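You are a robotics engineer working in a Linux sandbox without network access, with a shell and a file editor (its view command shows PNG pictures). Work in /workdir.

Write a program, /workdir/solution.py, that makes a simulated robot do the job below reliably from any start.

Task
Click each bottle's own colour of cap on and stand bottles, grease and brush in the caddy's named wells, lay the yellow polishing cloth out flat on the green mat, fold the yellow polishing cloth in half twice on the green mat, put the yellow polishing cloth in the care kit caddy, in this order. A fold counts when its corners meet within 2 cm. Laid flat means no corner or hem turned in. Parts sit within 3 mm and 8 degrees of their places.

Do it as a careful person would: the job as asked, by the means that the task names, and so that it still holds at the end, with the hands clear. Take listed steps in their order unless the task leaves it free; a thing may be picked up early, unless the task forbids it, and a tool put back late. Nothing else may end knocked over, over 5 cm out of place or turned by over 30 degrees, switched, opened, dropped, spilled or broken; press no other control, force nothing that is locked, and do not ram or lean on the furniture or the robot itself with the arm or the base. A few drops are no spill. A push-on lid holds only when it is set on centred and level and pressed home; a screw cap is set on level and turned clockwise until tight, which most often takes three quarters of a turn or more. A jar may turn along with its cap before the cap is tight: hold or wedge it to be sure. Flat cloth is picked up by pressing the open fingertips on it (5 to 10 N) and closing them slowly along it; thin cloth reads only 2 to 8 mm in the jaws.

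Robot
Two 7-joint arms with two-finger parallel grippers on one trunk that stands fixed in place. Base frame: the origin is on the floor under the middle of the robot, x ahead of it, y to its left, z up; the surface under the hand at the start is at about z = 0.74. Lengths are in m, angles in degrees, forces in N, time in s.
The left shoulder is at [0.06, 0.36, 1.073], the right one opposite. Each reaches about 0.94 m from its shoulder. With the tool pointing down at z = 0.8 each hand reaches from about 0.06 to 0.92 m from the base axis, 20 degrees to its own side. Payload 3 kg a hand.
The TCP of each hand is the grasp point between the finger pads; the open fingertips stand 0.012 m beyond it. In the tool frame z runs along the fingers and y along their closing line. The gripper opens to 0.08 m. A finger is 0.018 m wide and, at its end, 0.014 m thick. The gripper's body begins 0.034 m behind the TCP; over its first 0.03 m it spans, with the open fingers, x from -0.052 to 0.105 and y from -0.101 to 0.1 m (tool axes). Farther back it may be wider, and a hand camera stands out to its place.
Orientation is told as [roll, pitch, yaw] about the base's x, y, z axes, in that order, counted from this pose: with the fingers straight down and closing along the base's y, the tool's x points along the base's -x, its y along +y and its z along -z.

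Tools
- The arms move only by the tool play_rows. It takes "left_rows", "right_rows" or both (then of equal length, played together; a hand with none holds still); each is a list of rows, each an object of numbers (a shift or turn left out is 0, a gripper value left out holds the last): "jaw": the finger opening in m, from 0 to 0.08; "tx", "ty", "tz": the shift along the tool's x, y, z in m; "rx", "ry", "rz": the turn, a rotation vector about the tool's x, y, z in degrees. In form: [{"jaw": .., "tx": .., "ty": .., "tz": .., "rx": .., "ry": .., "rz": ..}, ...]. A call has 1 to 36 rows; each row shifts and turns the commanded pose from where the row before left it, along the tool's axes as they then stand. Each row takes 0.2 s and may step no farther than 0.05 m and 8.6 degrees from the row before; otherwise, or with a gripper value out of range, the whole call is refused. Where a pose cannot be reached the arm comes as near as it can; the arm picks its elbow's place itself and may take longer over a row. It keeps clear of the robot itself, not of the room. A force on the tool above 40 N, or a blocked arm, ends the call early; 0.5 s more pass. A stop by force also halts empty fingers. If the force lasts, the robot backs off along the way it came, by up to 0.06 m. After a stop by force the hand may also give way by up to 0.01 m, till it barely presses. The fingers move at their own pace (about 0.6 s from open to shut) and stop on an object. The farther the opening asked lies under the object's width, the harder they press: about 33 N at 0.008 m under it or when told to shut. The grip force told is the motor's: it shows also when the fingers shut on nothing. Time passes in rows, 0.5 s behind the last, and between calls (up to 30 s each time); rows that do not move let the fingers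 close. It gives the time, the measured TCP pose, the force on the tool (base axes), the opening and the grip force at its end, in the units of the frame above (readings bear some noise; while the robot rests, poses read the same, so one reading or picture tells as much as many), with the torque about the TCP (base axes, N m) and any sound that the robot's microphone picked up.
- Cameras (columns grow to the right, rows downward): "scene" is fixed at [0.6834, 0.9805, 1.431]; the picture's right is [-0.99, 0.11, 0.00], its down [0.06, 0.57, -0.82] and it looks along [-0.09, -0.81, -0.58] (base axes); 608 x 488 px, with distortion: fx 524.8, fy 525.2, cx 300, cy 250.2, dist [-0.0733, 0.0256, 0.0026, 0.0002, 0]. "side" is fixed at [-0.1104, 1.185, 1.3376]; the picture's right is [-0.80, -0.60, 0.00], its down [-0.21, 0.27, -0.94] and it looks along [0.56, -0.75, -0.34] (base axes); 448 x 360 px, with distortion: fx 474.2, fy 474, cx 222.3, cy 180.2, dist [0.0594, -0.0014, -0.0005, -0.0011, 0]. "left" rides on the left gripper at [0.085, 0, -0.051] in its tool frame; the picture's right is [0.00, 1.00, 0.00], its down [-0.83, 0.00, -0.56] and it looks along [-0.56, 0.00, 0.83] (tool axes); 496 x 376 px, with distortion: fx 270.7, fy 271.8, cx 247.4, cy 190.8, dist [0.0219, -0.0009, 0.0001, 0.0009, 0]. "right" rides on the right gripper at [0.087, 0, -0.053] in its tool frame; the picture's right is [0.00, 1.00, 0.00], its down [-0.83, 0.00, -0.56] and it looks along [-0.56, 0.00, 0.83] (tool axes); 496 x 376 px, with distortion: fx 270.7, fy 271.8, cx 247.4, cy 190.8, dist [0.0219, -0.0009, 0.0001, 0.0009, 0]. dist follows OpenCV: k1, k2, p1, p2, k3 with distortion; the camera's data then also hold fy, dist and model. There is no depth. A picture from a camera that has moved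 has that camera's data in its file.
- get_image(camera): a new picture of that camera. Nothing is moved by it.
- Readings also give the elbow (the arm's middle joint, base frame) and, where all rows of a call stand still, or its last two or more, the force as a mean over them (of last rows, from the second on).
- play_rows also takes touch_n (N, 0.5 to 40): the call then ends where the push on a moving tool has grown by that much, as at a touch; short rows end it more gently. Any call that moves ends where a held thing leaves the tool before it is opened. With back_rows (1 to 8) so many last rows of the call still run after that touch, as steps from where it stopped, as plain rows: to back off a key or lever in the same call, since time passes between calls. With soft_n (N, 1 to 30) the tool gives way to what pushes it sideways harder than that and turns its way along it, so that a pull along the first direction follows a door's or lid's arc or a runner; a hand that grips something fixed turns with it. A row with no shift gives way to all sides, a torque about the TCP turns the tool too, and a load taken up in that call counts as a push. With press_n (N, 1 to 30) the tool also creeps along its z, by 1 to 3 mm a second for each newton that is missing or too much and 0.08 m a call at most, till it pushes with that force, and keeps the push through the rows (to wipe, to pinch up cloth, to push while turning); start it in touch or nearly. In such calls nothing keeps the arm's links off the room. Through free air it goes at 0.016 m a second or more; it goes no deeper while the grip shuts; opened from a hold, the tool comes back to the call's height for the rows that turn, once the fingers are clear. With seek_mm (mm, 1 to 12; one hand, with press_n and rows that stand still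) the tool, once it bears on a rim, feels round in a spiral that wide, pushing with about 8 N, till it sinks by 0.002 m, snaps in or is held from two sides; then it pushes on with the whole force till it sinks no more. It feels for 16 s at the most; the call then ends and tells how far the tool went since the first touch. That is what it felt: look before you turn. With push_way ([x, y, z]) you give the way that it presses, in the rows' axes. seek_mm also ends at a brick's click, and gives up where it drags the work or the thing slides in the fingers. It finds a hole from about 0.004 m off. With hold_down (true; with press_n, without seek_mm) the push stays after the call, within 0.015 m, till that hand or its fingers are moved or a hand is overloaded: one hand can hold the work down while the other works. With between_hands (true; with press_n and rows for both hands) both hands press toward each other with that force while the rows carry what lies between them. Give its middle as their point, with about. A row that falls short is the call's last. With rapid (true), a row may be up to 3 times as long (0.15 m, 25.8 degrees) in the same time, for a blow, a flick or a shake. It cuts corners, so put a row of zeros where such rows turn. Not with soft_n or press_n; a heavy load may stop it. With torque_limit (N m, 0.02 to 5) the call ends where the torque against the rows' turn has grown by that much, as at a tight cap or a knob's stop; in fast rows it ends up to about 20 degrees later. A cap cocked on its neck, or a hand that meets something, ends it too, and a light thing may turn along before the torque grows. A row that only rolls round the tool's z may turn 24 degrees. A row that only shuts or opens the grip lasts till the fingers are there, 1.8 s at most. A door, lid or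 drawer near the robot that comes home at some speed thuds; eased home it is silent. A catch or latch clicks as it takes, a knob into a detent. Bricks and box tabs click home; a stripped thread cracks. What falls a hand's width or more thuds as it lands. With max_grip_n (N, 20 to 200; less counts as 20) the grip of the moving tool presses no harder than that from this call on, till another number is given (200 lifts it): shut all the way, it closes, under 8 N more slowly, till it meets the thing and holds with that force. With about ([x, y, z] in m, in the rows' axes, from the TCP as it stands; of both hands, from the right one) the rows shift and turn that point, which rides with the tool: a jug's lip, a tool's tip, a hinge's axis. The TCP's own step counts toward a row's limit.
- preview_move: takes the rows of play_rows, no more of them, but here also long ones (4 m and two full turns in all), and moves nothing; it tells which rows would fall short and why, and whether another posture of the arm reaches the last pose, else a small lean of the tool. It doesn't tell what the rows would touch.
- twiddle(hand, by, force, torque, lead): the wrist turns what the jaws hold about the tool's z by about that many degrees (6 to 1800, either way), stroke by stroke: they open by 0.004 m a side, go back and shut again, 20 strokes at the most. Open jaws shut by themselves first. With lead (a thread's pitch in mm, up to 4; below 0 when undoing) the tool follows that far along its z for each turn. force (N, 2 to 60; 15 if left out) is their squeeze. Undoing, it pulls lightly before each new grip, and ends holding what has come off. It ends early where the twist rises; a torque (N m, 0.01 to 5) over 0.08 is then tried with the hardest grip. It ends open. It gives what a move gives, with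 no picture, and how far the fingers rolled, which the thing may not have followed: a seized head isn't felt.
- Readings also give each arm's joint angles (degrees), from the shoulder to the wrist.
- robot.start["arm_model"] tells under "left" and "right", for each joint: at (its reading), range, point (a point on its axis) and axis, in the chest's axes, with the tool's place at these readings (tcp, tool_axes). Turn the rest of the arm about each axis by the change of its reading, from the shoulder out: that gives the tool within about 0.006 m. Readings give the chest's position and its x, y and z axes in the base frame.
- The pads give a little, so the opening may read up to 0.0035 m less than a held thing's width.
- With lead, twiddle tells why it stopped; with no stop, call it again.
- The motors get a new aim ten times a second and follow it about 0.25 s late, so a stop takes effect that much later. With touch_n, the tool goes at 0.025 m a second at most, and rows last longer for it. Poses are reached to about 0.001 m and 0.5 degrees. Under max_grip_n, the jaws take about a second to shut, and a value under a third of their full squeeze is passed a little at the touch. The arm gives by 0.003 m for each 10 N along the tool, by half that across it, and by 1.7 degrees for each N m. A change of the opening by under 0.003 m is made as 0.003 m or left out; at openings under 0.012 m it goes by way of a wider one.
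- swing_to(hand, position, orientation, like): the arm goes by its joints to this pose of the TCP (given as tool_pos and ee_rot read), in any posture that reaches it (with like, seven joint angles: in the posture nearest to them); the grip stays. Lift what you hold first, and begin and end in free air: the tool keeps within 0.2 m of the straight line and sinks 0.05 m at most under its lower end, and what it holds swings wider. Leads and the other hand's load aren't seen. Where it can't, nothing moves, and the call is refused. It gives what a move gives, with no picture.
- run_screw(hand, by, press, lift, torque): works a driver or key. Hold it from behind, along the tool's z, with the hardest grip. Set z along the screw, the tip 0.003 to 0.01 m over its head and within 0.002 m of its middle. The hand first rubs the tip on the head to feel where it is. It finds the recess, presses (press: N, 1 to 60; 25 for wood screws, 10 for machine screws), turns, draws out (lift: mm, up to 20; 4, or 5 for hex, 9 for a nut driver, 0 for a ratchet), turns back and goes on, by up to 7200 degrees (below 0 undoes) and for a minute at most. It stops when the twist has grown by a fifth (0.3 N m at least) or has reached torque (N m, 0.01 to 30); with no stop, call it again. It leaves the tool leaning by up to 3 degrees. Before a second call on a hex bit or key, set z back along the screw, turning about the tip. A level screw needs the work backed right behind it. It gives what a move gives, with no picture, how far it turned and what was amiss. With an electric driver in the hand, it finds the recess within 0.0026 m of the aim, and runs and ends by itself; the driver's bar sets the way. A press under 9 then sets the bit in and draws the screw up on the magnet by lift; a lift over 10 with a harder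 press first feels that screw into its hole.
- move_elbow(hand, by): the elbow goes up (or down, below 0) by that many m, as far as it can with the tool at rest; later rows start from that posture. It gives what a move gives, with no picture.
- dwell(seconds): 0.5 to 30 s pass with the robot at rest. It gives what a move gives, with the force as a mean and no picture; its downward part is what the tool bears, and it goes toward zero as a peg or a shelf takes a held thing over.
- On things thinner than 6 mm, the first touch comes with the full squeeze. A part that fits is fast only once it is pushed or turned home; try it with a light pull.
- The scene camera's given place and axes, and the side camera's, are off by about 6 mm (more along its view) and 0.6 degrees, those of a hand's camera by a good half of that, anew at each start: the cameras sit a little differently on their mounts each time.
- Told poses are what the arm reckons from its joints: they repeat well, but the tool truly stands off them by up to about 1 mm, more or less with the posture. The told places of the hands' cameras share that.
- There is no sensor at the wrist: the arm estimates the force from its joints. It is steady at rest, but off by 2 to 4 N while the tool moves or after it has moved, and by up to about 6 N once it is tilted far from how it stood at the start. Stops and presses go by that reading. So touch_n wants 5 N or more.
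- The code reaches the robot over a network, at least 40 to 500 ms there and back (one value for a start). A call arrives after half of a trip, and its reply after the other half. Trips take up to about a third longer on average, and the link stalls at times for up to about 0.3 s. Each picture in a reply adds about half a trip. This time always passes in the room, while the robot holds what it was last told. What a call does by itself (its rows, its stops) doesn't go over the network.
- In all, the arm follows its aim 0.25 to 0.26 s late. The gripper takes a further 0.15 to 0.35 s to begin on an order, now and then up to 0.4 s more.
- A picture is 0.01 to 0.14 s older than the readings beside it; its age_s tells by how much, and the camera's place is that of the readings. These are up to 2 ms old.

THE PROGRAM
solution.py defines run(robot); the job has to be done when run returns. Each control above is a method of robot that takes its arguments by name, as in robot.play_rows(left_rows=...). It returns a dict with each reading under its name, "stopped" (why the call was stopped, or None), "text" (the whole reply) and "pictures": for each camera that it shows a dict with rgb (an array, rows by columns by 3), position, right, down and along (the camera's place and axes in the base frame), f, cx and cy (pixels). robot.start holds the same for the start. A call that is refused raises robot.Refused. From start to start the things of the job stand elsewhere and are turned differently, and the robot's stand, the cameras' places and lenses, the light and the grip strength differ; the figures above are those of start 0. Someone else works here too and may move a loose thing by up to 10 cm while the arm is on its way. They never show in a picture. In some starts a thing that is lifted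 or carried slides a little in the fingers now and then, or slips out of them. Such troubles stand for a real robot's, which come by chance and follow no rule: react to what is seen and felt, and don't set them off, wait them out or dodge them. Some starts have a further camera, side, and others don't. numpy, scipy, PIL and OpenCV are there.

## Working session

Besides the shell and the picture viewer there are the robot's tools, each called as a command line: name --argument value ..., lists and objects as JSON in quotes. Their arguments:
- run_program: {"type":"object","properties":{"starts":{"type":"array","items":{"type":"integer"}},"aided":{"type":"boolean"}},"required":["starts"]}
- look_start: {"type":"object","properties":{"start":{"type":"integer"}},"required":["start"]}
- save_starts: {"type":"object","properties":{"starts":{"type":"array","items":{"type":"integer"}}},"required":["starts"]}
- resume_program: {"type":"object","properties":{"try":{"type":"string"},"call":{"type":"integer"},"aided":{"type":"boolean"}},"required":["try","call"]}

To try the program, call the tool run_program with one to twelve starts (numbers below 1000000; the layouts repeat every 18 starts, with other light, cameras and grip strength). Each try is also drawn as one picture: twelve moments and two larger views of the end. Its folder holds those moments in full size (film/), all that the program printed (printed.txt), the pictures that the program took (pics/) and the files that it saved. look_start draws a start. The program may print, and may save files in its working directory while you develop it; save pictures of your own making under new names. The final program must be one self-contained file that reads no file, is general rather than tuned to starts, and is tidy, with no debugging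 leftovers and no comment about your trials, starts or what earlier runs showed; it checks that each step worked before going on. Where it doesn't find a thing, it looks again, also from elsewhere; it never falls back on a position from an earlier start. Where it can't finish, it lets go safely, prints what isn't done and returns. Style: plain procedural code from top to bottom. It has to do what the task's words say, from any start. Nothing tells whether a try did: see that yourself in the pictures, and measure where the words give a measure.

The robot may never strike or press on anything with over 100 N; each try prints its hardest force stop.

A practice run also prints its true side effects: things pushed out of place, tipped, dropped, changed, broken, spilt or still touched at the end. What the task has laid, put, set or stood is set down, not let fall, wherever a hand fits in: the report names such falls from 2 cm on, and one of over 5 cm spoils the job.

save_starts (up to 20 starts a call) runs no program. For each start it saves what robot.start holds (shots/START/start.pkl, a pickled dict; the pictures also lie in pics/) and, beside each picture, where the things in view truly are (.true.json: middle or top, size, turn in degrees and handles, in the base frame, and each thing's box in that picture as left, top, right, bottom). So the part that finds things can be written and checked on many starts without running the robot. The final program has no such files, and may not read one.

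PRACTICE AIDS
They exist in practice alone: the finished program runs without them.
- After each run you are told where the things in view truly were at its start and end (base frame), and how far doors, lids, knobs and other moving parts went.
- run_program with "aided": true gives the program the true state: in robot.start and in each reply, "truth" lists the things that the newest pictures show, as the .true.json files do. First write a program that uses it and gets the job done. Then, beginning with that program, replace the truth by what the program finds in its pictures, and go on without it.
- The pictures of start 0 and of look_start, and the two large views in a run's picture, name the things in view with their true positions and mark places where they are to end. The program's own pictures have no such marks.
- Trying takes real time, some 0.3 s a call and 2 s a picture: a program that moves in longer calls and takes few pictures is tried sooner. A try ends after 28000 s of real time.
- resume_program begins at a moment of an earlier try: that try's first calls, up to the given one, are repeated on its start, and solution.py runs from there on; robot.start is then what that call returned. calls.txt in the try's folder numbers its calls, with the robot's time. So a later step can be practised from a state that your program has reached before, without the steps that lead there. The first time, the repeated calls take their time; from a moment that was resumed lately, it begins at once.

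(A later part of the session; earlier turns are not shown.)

```bash
cd /workdir && cat src/p4_cloth.py src/p5_run.py src/dev.py
```

```text
# ---------------------------------------------------------------- handling the cloth

def weak_hand():
    """The hand that reaches less of the mat."""
    return max(HANDS, key=lambda hand: distance(world['mat'], shoulder(hand)))


def holding_spot():
    """Where the weak hand can hold the cloth without barring the other arm's way to the mat."""
    side = np.sign(bench_coords(shoulder(weak_hand()))[1] - bench_coords(shoulder(OTHER[weak_hand()]))[1])
    return bench_point(-0.24, 0.115 * side)[:2]


def see_cloth():
    """Looks at the whole cloth with a free hand's camera."""
    hands = [hand for hand in HANDS if hand not in world['pinched']]
    targets = [world['cloth']] * 3 + [bench_point(u, v) for u, v in CLOTH_LOOKOUTS]
    for count, target in enumerate(targets * 2):
        try:
            view = look_at(at_height(world['cloth'] if count < 3 else target, TABLE), 0.36 + 0.05 * (count % 3), hands)
        except Trouble as trouble:
            print(f'Could not look for the cloth from one place: {trouble}.')
            continue
        note_heaps(view)
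        for hand in world['pinched']:
            view = hiding(view, box_corners(aims[hand], hand_boxes(0.0)))
        cloth = find_cloth(view)
        if cloth and cloth['area'] > 0.006:
            world['cloth'] = cloth['middle']
            if cloth['whole'] or world['pinched']:
                return cloth
    raise Trouble('the cloth is not to be seen')


def pinch_pose(hand, point, closing, slack=90):
    """The cost and the pose of a hand that pinches at a point, closing as nearly along a given way as it can; or None."""
    if distance(point, shoulder(hand)) > 0.9:
        return None
    points, options = clutter('yellow'), []
    for turn in range(-slack, slack + 1, 15):
        option = best_pose(hand, at_height(point, floor_at(point) + TIP), closing + turn + np.array([-90, 90]), PINCH_JAW, points,
                           (0, 10, -10, 20, -20, -30))
        if option:
            options.append((option[0] + abs(turn) / 20, option[1]))
    return min(options, key=lambda option: option[0], default=None)


def pinch_point(corner):
    return corner['at'] + PINCH_INSET * corner['inward']


def pinch(hand, pose, corner=None):
    """Pinches the cloth at a pose. Before it takes a corner, it looks again where that lies."""
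    travel(hand, shifted(pose, dz=0.12), jaw=PINCH_JAW)
    cloth = find_cloth(look(hand))
    if cloth is None or np.linalg.norm(cloth['outline'] - pose[:2], axis=1).min() > 0.035:
        raise Trouble('the cloth is not where it was seen')
    near = min(cloth['corners'], key=lambda other: distance(other['at'], corner['at']), default=None) if corner else None
    if near and distance(near['at'], corner['at']) < 0.015:
        pose = shifted(pose, *(near['at'] - corner['at']))
    come_over(hand, pose, 0.03)
    if not move(hand, shifted(pose, dz=-0.008), step=0.002, touch_n=5):
        raise Trouble('the fingers did not come down on the cloth')
    set_jaws([hand], 0.0, max_grip_n=40)
    world['pinched'][hand] = aims[hand][3]
    if width(hand) < PINCH_LEAST:
        raise Trouble('the fingers shut on nothing')


def check_pinches():
    if any(width(hand) < PINCH_LEAST for hand in world['pinched']):
        raise Trouble('the cloth has slipped out')


def release(*hands):
    """Opens the fingers and draws the hands up from the cloth."""
    set_jaws(hands, 0.03)
    move_hands({hand: [shifted(aims[hand], dz=0.04), lifted(hand, aims[hand], TRAVEL_Z)] for hand in hands}, step=0.02)
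    for hand in hands:
        world['pinched'].pop(hand, None)


def put_cloth_down():
    """After a mishap: lowers what still hangs from a hand on to the bench and lets go of it."""
    for hand in sorted(world['pinched'], key=width):
        if width(hand) >= PINCH_LEAST and aims[hand][2] > MAT_TOP + 0.06:
            if len(world['pinched']) == 1:
                lay_by_one(hand, heading(aims[hand][3] + 90))
            move(hand, reaching(hand, at_height(aims[hand], MAT_TOP + 0.03), aims[hand][3]), step=0.02, touch_n=8)
        release(hand)


def nearest_yaw(hand, point, yaw, period=180):
    return min(yaw_choices(hand, point, yaw, period), key=lambda choice: abs(wrap(choice - yaw)) + 0.01 * abs(choice - aims[hand][3]))


def lay_by_one(hand, inward):
    """Hangs the cloth from one hand and lays it out, trailing it toward the hand that reaches less."""
    end = holding_spot()
    spots = make_grid(bench_point(-0.02, 0.0), world['mat_yaw'], 0.2, 0.11, 0.01).reshape(-1, 2)
    start = max((spot for spot in spots if lean_needed(hand, at_height(spot, MAT_TOP + HANG)) is not None),
                key=lambda spot: min(distance(spot, end), 0.42) - 0.3 * abs(bench_coords(spot)[1]))
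    run, way = distance(start, end), unit(end[:2] - start)
    yaw = nearest_yaw(hand, end, aims[hand][3] + angle_of(-way) - angle_of(inward))
    high = MAT_TOP + HANG + 0.05
    over = reaching(hand, at_height(aims[hand], high), aims[hand][3])
    before = start - 0.04 * heading(bearing(hand, start))
    there = [shifted(aims[hand], dz=0.05), over, reaching(hand, at_height(before, high), yaw)]
    down = [reaching(hand, at_height(start + along * way, MAT_TOP + up), yaw)
            for along, up in ((0.0, HANG), (0.06, HANG - 0.045), (run, max(HANG - 0.03 - run, TIP + 0.006)))]
    make_way(hand, there + down)
    move(hand, *there, step=0.025, rest=2)
    check_pinches()
    move(hand, *down, step=0.02)
    world['cloth'] = end[:2] - 0.17 * way
    check_pinches()


def pair_poses(middle, line, span, height, yaws):
    """Poses of two hands a span apart; the line is the way from the left one to the right one."""
    return {hand: reaching(hand, at_height(middle + side * span / 2 * heading(line), MAT_TOP + height), yaws[hand])
            for hand, side in zip(HANDS, (-1, 1))}


def pair_cost(poses, points):
    """How hard it is for the arms to take two poses at once; infinite if they can't."""
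    gap = arms_gap(poses)
    if gap < 0.02 or not all(can_reach(hand, pose) and room_gap(pose, 0.03, points) > 0.002 for hand, pose in poses.items()):
        return np.inf
    return sum(np.linalg.norm(pose[4:]) for pose in poses.values()) / 30 + 60 * max(0.05 - gap, 0)


def lay_path(span):
    """How far beyond the cloth's middle, and how high, two hands go that lay it out; held aslant, it hangs less deep."""
    return np.array(LAY_PATH) * (1.0 if span < SIDE + 0.01 else [0.75, 0.85])


def plan_lay(span):
    """Where the cloth's middle is to lie, the way to trail it, the line of the hands and their yaws."""
    line_now, points, path = angle_of(aims['right'] - aims['left']), clutter('yellow'), lay_path(span)
    square = span < SIDE + 0.01
    sketches = []
    for way, side, u in itertools.product(world['mat_yaw'] + np.arange(0, 360, 15), (90, -90), np.arange(-0.14, -0.04, 0.006)):
        middle, line = bench_point(u, 0.0)[:2], line_now + wrap(way + side - line_now)
        ends = [pair_poses(middle + along * heading(way), line, span, up, aims_yaws()) for along, up in path[[0, -1]]]
        spread = bench_coords(make_grid(middle, line, max(span, SIDE) / 2, path[-1, 0], 0.13).reshape(-1, 2))
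        overhang = np.maximum(np.abs(spread) + 0.01 - MAT_SIZE / 2, 0).max(axis=0)
        if all(np.linalg.norm(pose[4:]) < 45 for poses in ends for pose in poses.values()):
            cost = overhang @ ([200, 200] if square else [15, 60]) + 10 * u + abs(line - line_now) / 200
            sketches.append((cost + (4 if square else 12) * distance(ends[1][weak_hand()], holding_spot()), middle, way, line))
    plans = []
    for cost, middle, way, line in sorted(sketches, key=lambda sketch: sketch[0])[:40]:
        choices = [yaw_choices(hand, middle + side * span / 2 * heading(line), line) for hand, side in zip(HANDS, (-1, 1))]
        for yaws in (dict(zip(HANDS, yaws)) for yaws in itertools.product(*choices)):
            twist = sum(abs(wrap(yaws[hand] - aims[hand][3] - line + line_now)) + 0.2 * abs(yaws[hand] - aims[hand][3]) for hand in HANDS)
            strain = sum(pair_cost(pair_poses(middle + along * heading(way), line, span, up, yaws), points) for along, up in path[[0, -1]])
            plans.append((cost + twist / 60 + strain / 2, middle, way, line, yaws))
    cost, *plan = min(plans, key=lambda plan: plan[0], default=[np.inf])
    if cost == np.inf:
        raise Trouble('the arms have no way to lay the cloth out')
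    return plan


def aims_yaws():
    return {hand: aims[hand][3] for hand in HANDS}


def move_pair(stations, **options):
    touched = move_hands({hand: [station[hand] for station in stations] for hand in HANDS}, **options)
    check_pinches()
    return touched


def pair_now():
    """The middle between the hands, the line from the left one to the right one, and their span."""
    return (aims['left'] + aims['right'])[:2] / 2, angle_of(aims['right'] - aims['left']), distance(aims['left'], aims['right'])


def draw_taut():
    """Lifts the cloth by both hands and moves them apart till it pulls."""
    middle, line, span = pair_now()
    move_pair([{hand: shifted(aims[hand], dz=0.03) for hand in HANDS},
               pair_poses(middle, line, span - 0.005, LAY_PATH[0][1] + 0.04, aims_yaws())], step=0.025, rest=2)
    weak, strong = weak_hand(), OTHER[weak_hand()]
    spots = [at_height(aims[weak][:2] + far * unit((aims[strong] - aims[weak])[:2]), aims[strong][2]) for far in np.arange(span, 0.38, 0.01)]
    goal = [spot for spot in spots if lean_needed(strong, spot) is not None][-1]
    move(strong, reaching(strong, goal, aims[strong][3]), step=0.003, touch_n=6)
    check_pinches()


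def lay_by_two():
    """Hangs the cloth from both hands, draws it taut and lays it out. Gives how far apart the hands came."""
    draw_taut()
    here, line_now, span = pair_now()
    span -= 0.008
    middle, way, line, yaws = plan_lay(span)
    path, top = lay_path(span), aims['left'][2] - MAT_TOP
    start = middle + path[0, 0] * heading(way)
    move_pair([pair_poses(here + share * (start - here), line_now + share * (line - line_now), span, top,
                          {hand: aims[hand][3] + share * (yaws[hand] - aims[hand][3]) for hand in HANDS})
               for share in np.linspace(0, 1, 9)], step=0.025, rest=4)
    move_pair([pair_poses(middle + along * heading(way), line, span, up, yaws) for along, up in path], step=0.015)
    world['cloth'] = middle
    return span


def flat_square(cloth):
    """The corners, anticlockwise, of a cloth that lies flat on the mat; None if it doesn't."""
    corners = sorted(sorted(cloth['corners'], key=lambda corner: -corner['quality'])[:4], key=lambda corner: corner['index'])
    if len(corners) < 4 or min(corner['quality'] for corner in corners) < 0.5 or cloth['area'] < 0.95 * SIDE ** 2:
        return None
    if any(abs(distance(a['at'], b['at']) - SIDE) > 0.012 for a, b in zip(corners, corners[1:] + corners[:1])):
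        return None
    return corners if (np.abs(bench_coords(cloth['outline'])) < MAT_SIZE / 2 + 0.005).all() else None


def best_pair(cloth):
    """Two corners that may share a hem, with a pose for each hand to take them; or None."""
    options = []
    for left, right in itertools.permutations([corner for corner in cloth['corners'] if corner['quality'] > 0.35], 2):
        span, line = distance(left['at'], right['at']), angle_of(right['at'] - left['at'])
        if 0.18 < span < SIDE + 0.012:
            takes = {hand: pinch_pose(hand, pinch_point(corner), line + 90, 45) for hand, corner in zip(HANDS, (left, right))}
            if all(takes.values()) and arms_gap({hand: takes[hand][1] for hand in HANDS}) > 0.015:
                cost = sum(take[0] for take in takes.values()) / 4 + 20 * abs(span - SIDE) - 5 * (left['quality'] + right['quality'])
                options.append((cost, {'left': (takes['left'][1], left), 'right': (takes['right'][1], right)}))
    return min(options, key=lambda option: option[0], default=(0, None))[1]


def take_one_corner(cloth):
    """Takes the likeliest corner, with the hand that reaches less if it can, and lays the cloth out by it."""
    options = [(option[0] / 8 - 3 * corner['quality'] + (hand != weak_hand()) + 2 * (distance(corner['at'], shoulder(OTHER[hand])) < 0.45), hand, option[1], corner)
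               for corner in cloth['corners'] for hand in HANDS
               for option in [pinch_pose(hand, pinch_point(corner), angle_of(corner['inward']))] if option]
    if not options:
        raise Trouble('no hand can get at the cloth')
    _, hand, pose, corner = min(options, key=lambda option: option[0])
    pinch(hand, pose, corner)
    lay_by_one(hand, corner['inward'])
    if hand != weak_hand():
        release(hand)


def take_second_corner(cloth):
    """While one hand holds a corner, takes the likeliest next corner, or else the hem, and lays the cloth out by both."""
    holder, hand = weak_hand(), OTHER[weak_hand()]
    held = at_height(aims[holder], MAT_TOP)
    options = []
    tip = int(np.linalg.norm(cloth['outline'] - held[:2], axis=1).argmax())
    hems = [{'at': cloth['outline'][k % len(cloth['outline'])], 'quality': 0.0, 'inward': unit(cloth['middle'] - cloth['outline'][k % len(cloth['outline'])])}
            for k in (tip - 40, tip + 40, tip - 25, tip + 25)]
    for corner in cloth['corners'] + hems:
        span = np.linalg.norm(at_height(corner['at'], MAT_TOP) - aims[holder][:3])
        option = distance(corner['at'], held) > 0.15 and pinch_pose(hand, pinch_point(corner), angle_of(corner['at'] - held[:2]) + 90)
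        if option:
            adjacent = corner['quality'] > 0.3 and span < SIDE + 0.01
            worth = 2 + 3 * corner['quality'] - 10 * abs(span - SIDE) if adjacent else float('index' not in corner)
            options.append((option[0] / 8 - worth, option[1], corner, adjacent))
    if not options:
        raise Trouble('the other hand cannot get at the cloth')
    _, pose, corner, adjacent = min(options, key=lambda option: option[0])
    pinch(hand, pose, corner if 'index' in corner else None)
    span = lay_by_two()
    release(*(HANDS if adjacent and span < SIDE else [hand]))


def spread_cloth():
    for _ in range(SPREAD_TRIES):
        cloth = see_cloth()
        if world['pinched']:
            take_second_corner(cloth)
            continue
        square = flat_square(cloth)
        if square:
            return square
        pair = best_pair(cloth)
        if pair:
            for hand in (weak_hand(), OTHER[weak_hand()]):
                pinch(hand, *pair[hand])
            lay_by_two()
            release(*HANDS)
        else:
            take_one_corner(cloth)
    raise Trouble('the cloth does not lie flat')


def find_mat_closely():
    """Corrects the mat's place from a hand camera's view of all of it."""
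    mat = find_mat([look_at(bench_point(-0.03, 0.0), 0.42)])
    if mat and distance(mat[0], world['mat']) < 0.04:
        world['mat'], world['mat_yaw'] = mat


# ---------------------------------------------------------------- the job

def find_bench():
    views = [prepared(picture, camera) for camera, picture in robot.start['pictures'].items()]
    for hand in (None, *HANDS):
        if hand:
            inward = 0.12 * heading(bearing(hand, aims[hand]))
            move(hand, shifted(aims[hand], *-inward, 0.05))
            views = [look(camera) for camera in robot.start['pictures']]
        mat = find_mat(views)
        if mat:
            world['mat'], world['mat_yaw'] = mat
            world['wall'] = find_wall(views)
            if world['wall']:
                world['heap_grid'] = make_grid(bench_point(-0.1, -0.15), world['mat_yaw'], 0.5, 0.36, 0.01)
                world['heaps'] = {colour: np.zeros(world['heap_grid'].shape[:2]) for colour in ('orange', 'yellow')}
                return
    raise Trouble('the mat and the bench are not to be seen')


def loose_parts():
    return [name for name in PARTS if name not in world['stowed'] and not (name.endswith(' cap') and world['capped'].get(name[:-4]))]


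def persist(step, *arguments):
    """Does a step; after a mishap it makes things safe, looks again and tries anew."""
    for attempt in range(TRIES):
        try:
            if attempt:
                recover()
                if loose_parts():
                    search('caddy', *loose_parts())
            return step(*arguments)
        except Trouble as trouble:
            print(f'Trying again: {trouble}.')
    raise Trouble('it failed five times')


def run(the_robot):
    global robot
    robot = the_robot
    readings.update(robot.start)
    aims.update({hand: measured_pose(hand) for hand in HANDS})
    mounts.clear()
    world.update(shoulders={hand: np.array(robot.start['arm_model'][hand]['point'][0]) for hand in HANDS},
                 parts={}, held={}, pinched={}, capped={}, stowed=set())
    find_bench()
    persist(search, 'caddy', *PARTS)
    for hand in HANDS:
        persist(calibrate, hand)
    for bottle in BOTTLES:
        persist(click_cap, bottle)
    for name in WELLS:
        persist(stand_in_well, name)
    pack_cloth()


def pack_cloth():
    find_mat_closely()
    world['cloth'] = bench_point(*CLOTH_LOOKOUTS[0])[:2]
    persist(spread_cloth)


# ---- development only
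import sys, pickle, time, traceback, functools
LOG=[]; CALLS=[]; TRUTH=[]; DEPTH=[0]
_call=call
def call(control, **a):
    r=_call(control, **a)
    if r.get('truth'): TRUTH[:]=r['truth']
    if control=='get_image':
        p=dict(r['pictures'][a['camera']]); p['rgb']=cv2.imencode('.png',p['rgb'])[1]
        LOG.append(dict(cam=a['camera'],pic=p,truth=r.get('truth'),S={k:v for k,v in readings.items() if k not in('pictures','text','truth')},
                        world=pickle.dumps({k:v for k,v in world.items() if k!='heap_grid'}),mounts=dict(mounts),aims=dict(aims),by=[f.name for f in traceback.extract_stack()[-7:-2]]))
    else:
        CALLS.append(dict(control=control,a={k:(v if not k.endswith('_rows') else len(v)) for k,v in a.items()},S={k:v for k,v in readings.items() if k not in('pictures','truth','arm_model')},aims=dict(aims),by=[f.name for f in traceback.extract_stack()[-7:-1]],n=len(LOG)))
        extra=[l[:150] for l in r['text'].split('\n') if not l.startswith(('left_','right_','chest','t:','left joints','right joints')) and 'as much as was asked' not in l]
        if extra: print('  '*DEPTH[0]+'!',r['t'],extra)
    return r
def short(x):
    if isinstance(x,np.ndarray): return str(np.round(x,4).tolist()) if x.size<13 else 'arr'
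    if isinstance(x,dict): return ('cloth(%.4f,%s,%s)'%(x['area'],x['whole'],[(np.round(bench_coords(c['at']),3).tolist(),round(c['quality'],2)) for c in x['corners']]) if 'outline' in x else 'corner(%s,%.2f)'%(np.round(bench_coords(x['at']),3).tolist(),x['quality']) if 'quality' in x else '{'+','.join(f'{k}:{short(v)}' for k,v in x.items())+'}' if len(x)<8 else 'dict')
    if isinstance(x,(tuple,list,set)): return '('+','.join(short(v) for v in list(x)[:8])+')'
    if isinstance(x,(float,np.floating)): return '%.4f'%x
    return 'fn' if callable(x) else str(x)
def traced(name):
    f=globals()[name]
    def g(*a,**k):
        print('  '*DEPTH[0]+name,short(a),'t',readings.get('t'),'#%d'%len(LOG)); DEPTH[0]+=1
        try: r=f(*a,**k)
        finally: DEPTH[0]-=1
        if r is not None: print('  '*DEPTH[0]+' ->',short(r))
        return r
    globals()[name]=g
def traced1(name):
    f=globals()[name]
    def g(*a,**k):
        r=f(*a,**k); print('  '*DEPTH[0]+name,short(a),'->',short(r),'t',readings.get('t'),'#%d'%len(LOG)); return r
    globals()[name]=g
for n in 'search calibrate pick shift set_down click_cap stand_in_well into_well recover'.split(): traced(n)
for n in 'lower note_things'.split(): traced1(n)
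for n in 'see_cloth pinch lay_by_one lay_by_two release take_one_corner take_second_corner spread_cloth'.split(): traced(n)
for n in 'plan_lay'.split(): traced1(n)
_pinch=pinch
def pinch(hand,*a,**k):
    try: return _pinch(hand,*a,**k)
    finally: print('  '*DEPTH[0]+'  width',width(hand),'z',measured(hand)[0][2])
_draw=draw_taut
def draw_taut():
    s0=pair_now()[2]; _draw(); print('  '*DEPTH[0]+'taut %.3f -> %.3f'%(s0,pair_now()[2]),[(width(h),readings[h+'_force']) for h in HANDS],readings['stopped'] is not None); look('scene')
def resumed(r):
    global robot
    robot=r; st=pickle.loads(STATE); readings.update(st['S']); readings.update(r.start); world.update(st['world']); world.setdefault('pinched',{}); mounts.update(st['mounts'])
    world['heap_grid']=make_grid(bench_point(-0.1,-0.15),world['mat_yaw'],0.5,0.36,0.01)
    aims.update({h:measured_pose(h) for h in HANDS})
    for h in HANDS:
        if h not in mounts: calibrate(h)
    exec(RESUME)
STATE=None; SPREAD_TRIES=7
_run=run
def run(r):
    out=sys.stdout; sys.stdout=open('out.txt','w',buffering=1)
    try: (resumed if STATE else _run)(r)
    except Exception: traceback.print_exc(file=sys.stdout); print(traceback.format_exc()[-300:],file=out)
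    finally: print(mounts); pickle.dump(LOG,open('log.pkl','wb')); pickle.dump(CALLS,open('calls.pkl','wb'))
TRIES=3
```

```bash
cd /workdir && cat src/p2_vision.py off.py
```

```text
# ---------------------------------------------------------------- pictures

def prepared(picture, camera):
    """A picture with its camera's pose as arrays, its colour maps, and the pixels that no finger hides."""
    view = {'camera': camera, 'rgb': balanced(picture['rgb'].astype(np.float32)),
            'told': (np.array(picture['position']), np.array([picture[name] for name in ('right', 'down', 'along')])),
            'lens': np.array([[picture['f'], 0, picture['cx']], [0, picture.get('fy', picture['f']), picture['cy']], [0, 0, 1]]),
            'dist': np.array(picture.get('dist', np.zeros(5)), float)}
    view = mounted(view, mounts.get(camera, np.zeros(6)))
    view.update(colour_maps(view['rgb']), free=np.ones(view['rgb'].shape[:2], np.float32))
    if camera in HANDS:
        pose = measured_pose(camera)
        for box in hand_boxes(width(camera))[len(HAND_BOXES):]:
            view = hiding(view, box_corners(pose, [box]))
    return view


def hiding(view, points, margin=4):
    """The view without the patch that some points span."""
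    free, hull = view['free'].copy(), cv2.convexHull(project(view, points).astype(np.int32))
    cv2.polylines(cv2.fillConvexPoly(free, hull, 0.0), [hull], True, 0.0, 2 * margin)
    return {**view, 'free': free}


def mounted(view, mount):
    """The view with its camera shifted (mm) and turned (degrees) in its own axes."""
    point, axes = view['told']
    turn = Rotation.from_rotvec(mount[3:], degrees=True).as_matrix()
    return {**view, 'at': point + mount[:3] @ axes / 1000, 'axes': turn.T @ axes}


def look(camera):
    return prepared(call('get_image', camera=camera)['pictures'][camera], camera)


def ramp(value, low, high):
    return np.clip((value - low) / (high - low), 0, 1).astype(np.float32)


def balanced(rgb):
    """The picture without the colour cast that its grey things show."""
    pixels = rgb[::4, ::4].reshape(-1, 3)
    top = pixels.max(axis=1)
    grey = (top > 50) & (top < 240) & (pixels.min(axis=1) > 0.68 * top) & (pixels @ [-0.5, 1, -0.5] < 0.07 * top)
    if grey.sum() < 200:
        return rgb
    cast = np.median(pixels[grey] / pixels[grey].mean(axis=1, keepdims=True), axis=0)
    glare = ramp(rgb.min(axis=2, keepdims=True), 225, 250)
    return rgb / (cast + glare * (cast.min() - cast))


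def colour_maps(rgb):
    """For each colour of the job, how surely each pixel has it (0 to 1)."""
    r, g, b = cv2.GaussianBlur(rgb, (0, 0), 0.7).transpose(2, 0, 1)
    top, low = np.maximum(np.maximum(r, g), b) + 10, np.minimum(np.minimum(r, g), b)
    redness = (r - g) / np.maximum(r - b, 1)
    warm = ramp((r - b) / top, 0.25, 0.45)
    greenness = g - (r + b) / 2
    greenish = ramp(greenness / top, 0.07, 0.13) * ramp((g - np.maximum(r, b)) / top, 0.0, 0.06)
    of_mat = greenness[(greenish > 0.9) & (greenness < 0.22 * top)]
    glaring = ramp(greenness / (np.percentile(of_mat, 80) if len(of_mat) > 3000 else 20), 1.25, 1.55)
    return {'blue': ramp((b - np.maximum(r, 0.9 * g)) / np.minimum(top, 150), 0.14, 0.32), 'mat': greenish,
            'green': greenish * np.maximum(ramp(greenness / top, 0.235, 0.3), glaring),
            'yellow': warm * ramp(redness, 0.46, 0.41) * ramp((g - b) / top, 0.22, 0.32),
            'wood': warm * ramp(redness, 0.36, 0.41) * ramp(redness, 0.64, 0.58),
            'orange': warm * ramp(redness, 0.58, 0.64),
            'grey': ramp((top - 10 - low) / top, 0.3, 0.2), 'light': np.log(low + 10),
            'cream': np.log(low + 10) + 1.5 * np.clip(np.log((r + 10) / (b + 10)), -0.1, 0.1)}


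def project(view, points):
    local = (np.asarray(points, float) - view['at']) @ view['axes'].T
    x, y = np.moveaxis(local[..., :2] / np.maximum(local[..., 2:], 1e-3), -1, 0)
    k1, k2, p1, p2, k3 = view['dist']
    r2 = np.minimum(x * x + y * y, 4.0)
    gain = 1 + k1 * r2 + k2 * r2 ** 2 + k3 * r2 ** 3
    bent = np.stack([x * gain + 2 * p1 * x * y + p2 * (r2 + 2 * x * x), y * gain + p1 * (r2 + 2 * y * y) + 2 * p2 * x * y], -1)
    return np.clip(bent * np.diag(view['lens'])[:2] + view['lens'][:2, 2], -2000, 2000)


def on_level(view, pixels, z):
    """Where the rays through some pixels meet the level z."""
    flat = cv2.undistortPoints(np.asarray(pixels, float).reshape(-1, 1, 2), view['lens'], view['dist']).reshape(-1, 2)
    rays = np.column_stack([flat, np.ones(len(flat))]) @ view['axes']
    return view['at'][:2] + rays[:, :2] * (np.reshape(z, (-1, 1)) - view['at'][2]) / np.minimum(rays[:, 2:], -1e-3)


def make_grid(middle, yaw, half_length, half_width, cell):
    """Level points in rows and columns; the columns advance along the yaw."""
    along, across = (np.arange(-round(half / cell), round(half / cell) + 1) * cell for half in (half_length, half_width))
    return middle[:2] + along[None, :, None] * heading(yaw) + across[:, None, None] * heading(yaw + 90)


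def grid_points(grid, cells):
    return grid[0, 0] + np.asarray(cells, float) @ np.array([grid[0, 1] - grid[0, 0], grid[1, 0] - grid[0, 0]])


def grid_cells(grid, points):
    return (points - grid[0, 0]) @ np.linalg.inv(np.array([grid[0, 1] - grid[0, 0], grid[1, 0] - grid[0, 0]]))


def from_above(view, grid, z, *names):
    """The named maps of a view as they would look from straight above, if all lay on the level z."""
    pixels = project(view, np.dstack([grid, np.full(grid.shape[:2], z)])).astype(np.float32)
    return [cv2.remap(view[name], pixels, None, cv2.INTER_LINEAR) for name in names]


def disc(radius):
    return cv2.getStructuringElement(cv2.MORPH_ELLIPSE, (2 * radius + 1, 2 * radius + 1))


def blobs(mask, least=1):
    """The connected patches of a mask, largest first, each as its cells (column, row)."""
    count, labels, stats, _ = cv2.connectedComponentsWithStats(mask.astype(np.uint8))
    order = [k for k in 1 + np.argsort(-stats[1:count, cv2.CC_STAT_AREA]) if stats[k, cv2.CC_STAT_AREA] >= least]
    return [np.argwhere(labels == k)[:, ::-1] for k in order[:40]]


def rectangle(points):
    """Middle, yaw of the long side, length and breadth of the least rectangle round some points."""
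    middle, (a, b), yaw = cv2.minAreaRect((points * 1000).astype(np.float32))
    return np.array(middle) / 1000, yaw if a >= b else yaw + 90, max(a, b) / 1000, min(a, b) / 1000


# ---------------------------------------------------------------- finding the mat, the wall and the caddy

def find_mat(views):
    """The mat's middle and the yaw of its long side, pointing away from the robot; None if it isn't seen."""
    grid = make_grid(np.array([0.65, 0.0]), 0, 0.6, 1.0, 0.004)
    best = None
    for view in views:
        green = cv2.morphologyEx((from_above(view, grid, MAT_TOP, 'mat')[0] > 0.5).astype(np.uint8), cv2.MORPH_OPEN, disc(7))
        for cells in blobs(green, 3000)[:1]:
            middle, yaw, length, breadth = rectangle(grid_points(grid, cells))
            error = abs(length - MAT_SIZE[0]) + abs(breadth - MAT_SIZE[1]) + (0 if view['camera'] in HANDS else 0.015)
            yaw = angle_of(middle) + wrap(yaw - angle_of(middle), 180)
            if error < 0.12 and (best is None or error < best[0]):
                best = error, middle + (MAT_SIZE[0] - length) / 2 * heading(yaw), yaw
    return best and best[1:]


def find_wall(views):
    """The v of the bench's back edge: the first long step in brightness behind the mat."""
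    grid = make_grid(bench_point(-0.1, -0.55), world['mat_yaw'], 0.4, 0.2, 0.004)
    edges = []
    for view in views:
        light, free, grey = from_above(view, grid, TABLE, 'light', 'free', 'grey')
        clear = cv2.erode((free * grey > 0.5).astype(np.uint8), disc(3)) > 0
        steps = np.where(clear, cv2.Sobel(cv2.GaussianBlur(light, (0, 0), 1.5), -1, 0, 1) / 8, np.nan)
        profile = np.array([abs(np.nanmedian(row)) if np.isfinite(row).sum() > 30 else 0.0 for row in steps])
        strong = np.flatnonzero(profile > max(0.012, 0.5 * profile.max()))
        if len(strong):
            edges.append(bench_coords(grid[strong[-1], 0])[1] - 0.005)
    return float(np.median(edges)) if edges else None


def find_words(view, middle, reach):
    """White words on a dark ground near a point: for each its pixel, its place and its length."""
    grid = make_grid(middle, 0, reach, reach, 0.0006)
    light, free, grey = from_above(view, grid, CADDY_TOP, 'light', 'free', 'grey')
    ground = cv2.morphologyEx(cv2.GaussianBlur(light, (0, 0), 1.0), cv2.MORPH_OPEN, disc(12))
    shine = np.clip(np.exp(light - ground) - 1.2, 0, None) * (grey > 0.3)
    letters = (shine > np.maximum(0.3, 0.3 * cv2.dilate(shine, disc(8)))).astype(np.uint8)
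    inside = cv2.erode((free > 0.5).astype(np.uint8), disc(4))
    words = []
    for cells in blobs(cv2.morphologyEx(letters, cv2.MORPH_CLOSE, disc(4)), 300):
        place, yaw, length, breadth = rectangle(grid_points(grid, cells))
        if 0.018 < length < 0.07 and 0.005 < breadth < 0.018 and inside[cells[:, 1], cells[:, 0]].all():
            place = grid_points(grid, cells.mean(axis=0))
            words.append({'pixel': project(view, at_height(place, CADDY_TOP)), 'yaw': yaw, 'length': length, 'breadth': breadth})
    return words


def caddy_points(caddy, local):
    """Points of the caddy (u along its row of wells, v toward its tray) in the base frame."""
    return caddy[:2] + np.asarray(local)[..., :2] @ np.array([heading(caddy[2]), heading(caddy[2] + 90)])


def find_caddy(view, near, reach=0.25):
    """The caddy's x, y and yaw from its labels, with the pairs (label, pixel) behind them; or None."""
    words = find_words(view, near, reach)
    pairs = [(k, word, on_level(view, word['pixel'], label[2])[0]) for word in words for k, label in enumerate(LABELS)
             if abs(word['length'] - label[3]) < 0.003 and abs(word['breadth'] - label[4]) < 0.003]
    best = None
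    for (k1, word1, at1), (k2, word2, at2) in itertools.combinations(pairs, 2):
        if k1 == k2 or abs(distance(at1, at2) - distance(LABELS[k1], LABELS[k2])) > 0.004:
            continue
        yaw = angle_of(at2 - at1) - angle_of(LABELS[k2] - LABELS[k1])
        caddy = np.array([*(at1 - caddy_points([0, 0, yaw], LABELS[k1])), yaw])
        agree = [(k, word, at) for k, word, at in pairs
                 if distance(at, caddy_points(caddy, LABELS[k])) < 0.005 and abs(wrap(word['yaw'] - yaw, 180)) < 12]
        score = len(agree) - 50 * sum(abs(word['length'] - LABELS[k, 3]) for k, word, _ in agree)
        if 'caddy' in world:
            score += 0.8 * (abs(wrap(yaw - world['caddy'][2])) < 40)
        if score > 2.4 and (best is None or score > best[0]):
            best = score, caddy, agree
    if best is None:
        return None
    _, caddy, agree = best
    labels, places = LABELS[[k for k, _, _ in agree]], np.array([at for _, _, at in agree])
    caddy = least_squares(lambda guess: 1000 * (caddy_points(guess, labels) - places).ravel(), caddy, loss='soft_l1').x
    return caddy, [(k, word['pixel']) for k, word, _ in agree]


def fit_mount(sightings, caddy):
    """How a hand's camera sits on its mount, from several views of the labels; also the mean miss in mm."""
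    def misses(unknown):
        found = [1000 * (on_level(mounted(view, unknown[:6]), [pixel for _, pixel in seen], LABELS[[k for k, _ in seen], 2])
                         - caddy_points(unknown[6:] * [0.001, 0.001, 1], LABELS[[k for k, _ in seen]])).ravel()
                 for view, seen in sightings]
        return np.concatenate(found + [0.3 * unknown[:6] / [3, 3, 3, 0.35, 0.35, 0.35]])
    fit = least_squares(misses, np.concatenate([np.zeros(6), caddy * [1000, 1000, 1]]), loss='soft_l1', f_scale=0.4)
    return fit.x[:6], np.abs(fit.fun[:-6]).mean()


# ---------------------------------------------------------------- finding the parts

def outline(name, section, yaw):
    """Points round a stretch of a part, given as pairs of height and radius, about the middle of its foot."""
    if name == 'brush':
        flat = np.array([[a, b] for a in np.linspace(-0.03, 0.03, 7) for b in (-0.01, 0.01)]) @ np.array([heading(yaw), heading(yaw + 90)])
        return np.array([[*point, z] for z, _ in section for point in flat])
    return np.array([[*(radius * heading(angle)), z] for z, radius in section for angle in range(0, 360, 15)])


def stencil(view, grid, level, name, foot, yaw):
    """Weights that add up to 1 where the part's colour should show and to -1 on a band round the part."""
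    canvas = np.zeros(grid.shape[:2], np.uint8)
    for coloured, section in sections(name):
        rays = foot + outline(name, section, yaw) - view['at']
        cells = grid_cells(grid, view['at'][:2] + rays[:, :2] * (level - view['at'][2]) / rays[:, 2:])
        cv2.fillConvexPoly(canvas, cv2.convexHull(np.round(cells * 16).astype(np.int32)), 2 if coloured else 1, shift=4)
    band = (cv2.dilate(canvas, disc(round(0.004 / distance(grid[0, 0], grid[0, 1])))) > 0) & (canvas == 0)
    return ((canvas == 2) / max((canvas == 2).sum(), 1) - band / max(band.sum(), 1)).astype(np.float32)


def sections(name):
    """A part's stretches from the foot up, each with whether it bears the part's colour."""
    part = PARTS[name]
    if world['capped'].get(name):
        return part['sections'] + [(True, [(part['seat'], CAP_RADIUS), (part['seat'] + CAP_HEIGHT, CAP_RADIUS)])]
    return part['sections']


def skin(name, foot, yaw):
    """Points all over a part."""
    profile = np.array([level for _, section in sections(name) for level in section])
    heights = np.linspace(0, profile[-1, 0], 12)
    return foot + outline(name, np.column_stack([heights, np.interp(heights, *profile[np.argsort(profile[:, 0])].T)]), yaw)


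def part_height(name):
    return sections(name)[-1][1][-1][0]


def fit_lid(view, foot, reach, cell):
    """Seeks the grease tub's pale round lid by its edge. Gives how well it fits (0 to 1), the foot and a yaw."""
    radius, level = grip_width('grease') / 2, foot[2] + part_height('grease')
    grid = make_grid(foot, 0, reach + radius + 0.004, reach + radius + 0.004, cell)
    cream, free, grey = from_above(view, grid, level, 'cream', 'free', 'grey')
    blur = max(0.8 * cell, (view['at'][2] - level) / view['lens'][0, 0])
    slopes = np.array(np.gradient(cv2.GaussianBlur(cream, (0, 0), blur / cell), cell))[::-1]
    slopes *= cv2.erode(free, disc(1 + round(2 * blur / cell))) / np.hypot(np.linalg.norm(slopes, axis=0), 0.02 / blur)
    offsets = make_grid(np.zeros(2), 0, radius + 0.004, radius + 0.004, cell).transpose(2, 0, 1)
    spans = np.linalg.norm(offsets, axis=0) + 1e-9
    ring, inside = np.exp(-0.5 * ((spans - radius) / blur) ** 2), spans < radius - 0.002
    scores = sum(cv2.matchTemplate(slope.astype(np.float32), (-offset / spans * ring / ring.sum()).astype(np.float32), cv2.TM_CCORR)
                 for slope, offset in zip(slopes, offsets))
    scores *= ramp(cv2.matchTemplate(grey, (inside / inside.sum()).astype(np.float32), cv2.TM_CCORR), 0.4, 0.7)
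    near_best = np.clip(scores - scores.max() + 0.03, 0, None)
    row, column = (np.average(index, weights=near_best) - size // 2 for index, size in zip(np.indices(scores.shape), scores.shape))
    return float(scores.max()), foot + [column * cell, row * cell, 0], 0.0


def fit_part(view, name, foot, yaw=0.0, reach=0.008, cell=0.0005):
    """Slides a part's stencil over a view. Gives how well it fits at best (0 to 1), the foot and the yaw."""
    if name == 'grease':
        return fit_lid(view, foot, reach, cell)
    level = foot[2] + 0.8 * part_height(name)
    slant = distance(foot, view['at']) / max(view['at'][2] - foot[2] - part_height(name), 0.03)
    half = 0.045 + part_height(name) * min(slant, 1.5)
    yaws = yaw + np.arange(-6.0, 6.1, 1.0) if name == 'brush' else [0.0]
    for _ in range(2):
        grid = make_grid(foot, 0, half + reach, half + reach, cell)
        colour, free = from_above(view, grid, level, PARTS[name]['colour'], 'free')
        margin = round(reach / cell)
        inner = grid[margin:-margin, margin:-margin]
        scores = np.array([cv2.matchTemplate(colour * free, stencil(view, inner, level, name, foot, turn), cv2.TM_CCORR)
                           for turn in yaws])
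        near_best = np.clip(scores - scores.max() + 0.01, 0, None)
        turn, row, column = (np.average(index, weights=near_best) for index in np.indices(scores.shape))
        foot, yaw = foot + [(column - margin) * cell, (row - margin) * cell, 0], float(np.interp(turn, range(len(yaws)), yaws))
        reach, yaws = 4 * cell, yaw + np.arange(-2.0, 2.1, 0.5) if name == 'brush' else [0.0]
    return float(scores.max()), foot, yaw


def view_middle(view):
    """The point of the bench in the middle of what a hand's camera sees past the fingers."""
    return on_level(view, [[view['lens'][0, 2], 0.35 * len(view['free'])]], TABLE)[0]


def find_part(view, name):
    """The best fit of a part in a view; None if it isn't there."""
    if name == 'grease':
        guesses = [fit_lid(view, at_height(view_middle(view), TABLE), 0.33, 0.002)[1:]]
    else:
        mask = cv2.morphologyEx((view[PARTS[name]['colour']] * view['free'] > 0.5).astype(np.uint8), cv2.MORPH_OPEN, disc(1))
        level = TABLE + 0.8 * PARTS[name].get('seat', part_height(name))
        boxes = [rectangle(on_level(view, pixels, level)) for pixels in blobs(mask, 25)]
        guesses = [(middle, yaw) for middle, yaw, length, _ in boxes if length < 0.13]
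    fits = [fit_part(view, name, at_height(middle, floor_at(middle)), yaw, 0.02, 0.001) for middle, yaw in guesses if on_bench(middle)]
    fits = [fit_part(view, name, at_height(foot, floor_at(foot)), yaw, 0.003) for score, foot, yaw in fits if score > 0.4]
    best = max(fits, key=lambda fit: fit[0], default=None)
    if best and name == 'grease':
        expected = name in world['parts'] and distance(best[1], world['parts'][name][0]) < 0.015
        return best if best[0] > (0.72 if expected else 0.82) else None
    return best if best and best[0] > 0.55 else None


def on_bench(point):
    u, v = bench_coords(point)
    return -0.7 < u < 0.25 and world['wall'] < v < MAT_SIZE[1] / 2 + 0.05


def caddy_coords(points):
    caddy = world['caddy']
    return (np.asarray(points)[..., :2] - caddy[:2]) @ np.array([heading(caddy[2]), heading(caddy[2] + 90)]).T


def floor_at(point):
    """The height of what a part would stand on at a point."""
    if 'caddy' in world and (np.abs(caddy_coords(point)) < CADDY_SIZE / 2).all():
        return CADDY_FLOOR
    return MAT_TOP if (np.abs(bench_coords(point)) < MAT_SIZE / 2).all() else TABLE


# ---------------------------------------------------------------- finding the cloth

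def find_cloth(view):
    """The cloth's outline (anticlockwise, a point every 2 mm), its area, middle and corners; None if it isn't seen."""
    grid = make_grid(view_middle(view), 0, 0.4, 0.4, 0.001)
    yellow, free = from_above(view, grid, MAT_TOP + 0.002, 'yellow', 'free')
    mask = cv2.morphologyEx((yellow * free > 0.5).astype(np.uint8), cv2.MORPH_CLOSE, disc(1))
    contours = cv2.findContours(cv2.morphologyEx(mask, cv2.MORPH_OPEN, disc(1)), cv2.RETR_EXTERNAL, cv2.CHAIN_APPROX_NONE)[0]
    contour = max(contours, key=cv2.contourArea, default=None)
    if contour is None or cv2.contourArea(contour) < 2000:
        return None
    cells = contour[::1 if cv2.contourArea(contour, True) > 0 else -1, 0].astype(float)
    cells = np.mean([np.roll(cells, k, axis=0) for k in (-1, 0, 1)], axis=0)
    way = np.cumsum(np.linalg.norm(cells - np.roll(cells, 1, axis=0), axis=1))
    cells = np.column_stack([np.interp(np.arange(0, way[-1], 2), way, axis, period=way[-1]) for axis in cells.T])
    clear = cv2.erode((free > 0.5).astype(np.uint8), disc(4), borderValue=0)[tuple(np.round(cells).astype(int).T[::-1])] > 0
    moments, points = cv2.moments(contour), grid_points(grid, cells)
    return {'outline': points, 'whole': clear.all(), 'area': moments['m00'] * 1e-6, 'corners': find_corners(points, clear),
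            'middle': grid_points(grid, [moments['m10'] / moments['m00'], moments['m01'] / moments['m00']])}


def fit_line(points):
    """A point of the line through some points, its direction from the first to the last, and their scatter round it."""
    _, spread, axes = np.linalg.svd(points - points.mean(axis=0))
    return points.mean(axis=0), axes[0] * np.sign(axes[0] @ (points[-1] - points[0])), spread[1] / np.sqrt(len(points))


def find_corners(outline, clear):
    """The tips of an outline, each with how much it looks like a corner of the cloth itself: square, sharp and straight."""
    ahead, behind = ((np.roll(outline, k, axis=0) - outline).T for k in (-8, 8))
    angles = (angle_of(behind) - angle_of(ahead)) % 360
    corners = []
    for k in np.flatnonzero((angles < 145) & (angles <= np.min([np.roll(angles, k) for k in range(-7, 8)], axis=0))):
        if clear[np.arange(k - 8, k + 9) % len(clear)].all():
            (a, first, bent_a), (b, second, bent_b) = (fit_line(outline[(k + way * np.arange(2, 14)) % len(outline)]) for way in (1, -1))
            angle = (angle_of(second) - angle_of(first)) % 360
            meet = a + first * np.linalg.lstsq(np.column_stack([first, -second]), b - a, rcond=None)[0][0]
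            blunt = np.linalg.norm(outline - meet, axis=1).min()
            flaws = ((angle - 90) / 22) ** 2 + (max(blunt - 0.0012, 0) / 0.002) ** 2 + ((bent_a + bent_b) / 0.0015) ** 2
            corners.append({'at': meet if blunt < 0.004 else outline[k], 'inward': heading(angle_of(first) + angle / 2),
                            'quality': float(np.exp(-flaws / 2)), 'index': k, 'features': (angle, blunt, bent_a, bent_b)})
    return corners
import pickle,json,glob,numpy as np,cv2,time,os
def load(*parts):
    src=''.join(open(f'/workdir/src/{p}.py').read() for p in parts); g={}; exec(compile(src,'sol','exec'),g); return g
def all_parts(): return [os.path.basename(f)[:-3] for f in sorted(glob.glob('/workdir/src/p[0-9]_*.py'))]
def start_truth(s):
    T={}
    for f in glob.glob(f'/workdir/shots/{s}/pics/*.true.json'):
        d=json.load(open(f)); d=d['things'] if 'things' in d else list(d.values())[0]
        for t in d: T[(t['name'],tuple(t.get('centre',t.get('top'))))]=t
    return list(T.values())
def restore(G,l):
    G['readings'].update(l['S']); w=G['world']; w.clear(); w.update(pickle.loads(l['world'])); G['mounts'].clear(); G['mounts'].update(l['mounts']); G['aims'].update(l['aims'])
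    if 'mat' in w: w['heap_grid']=G['make_grid'](G['bench_point'](-0.1,-0.15),w['mat_yaw'],0.5,0.36,0.01)
    p=dict(l['pic']); p['rgb']=cv2.imdecode(p['rgb'],1); return G['prepared'](p,l['cam'])
def log(run): return pickle.load(open(f'/workdir/runs/{run}/log.pkl','rb'))
def sheet(ims,cols,out='/workdir/v/a.png',scale=1.0,tags=None):
    ims=[np.clip(i,0,255).astype(np.uint8) for i in ims]; ims=[np.dstack([i]*3) if i.ndim==2 else i.copy() for i in ims]
    ims=[cv2.resize(i,None,fx=scale,fy=scale,interpolation=cv2.INTER_AREA) for i in ims]
    h=max(i.shape[0] for i in ims); w=max(i.shape[1] for i in ims); W=np.zeros((h*((len(ims)+cols-1)//cols),w*cols,3),np.uint8)
    for k,i in enumerate(ims):
        if tags: cv2.putText(i,str(tags[k]),(3,13),0,0.45,(255,0,255),1,cv2.LINE_AA)
        W[h*(k//cols):h*(k//cols)+i.shape[0],w*(k%cols):w*(k%cols)+i.shape[1]]=i
    cv2.imwrite(out,W[...,::-1])
```

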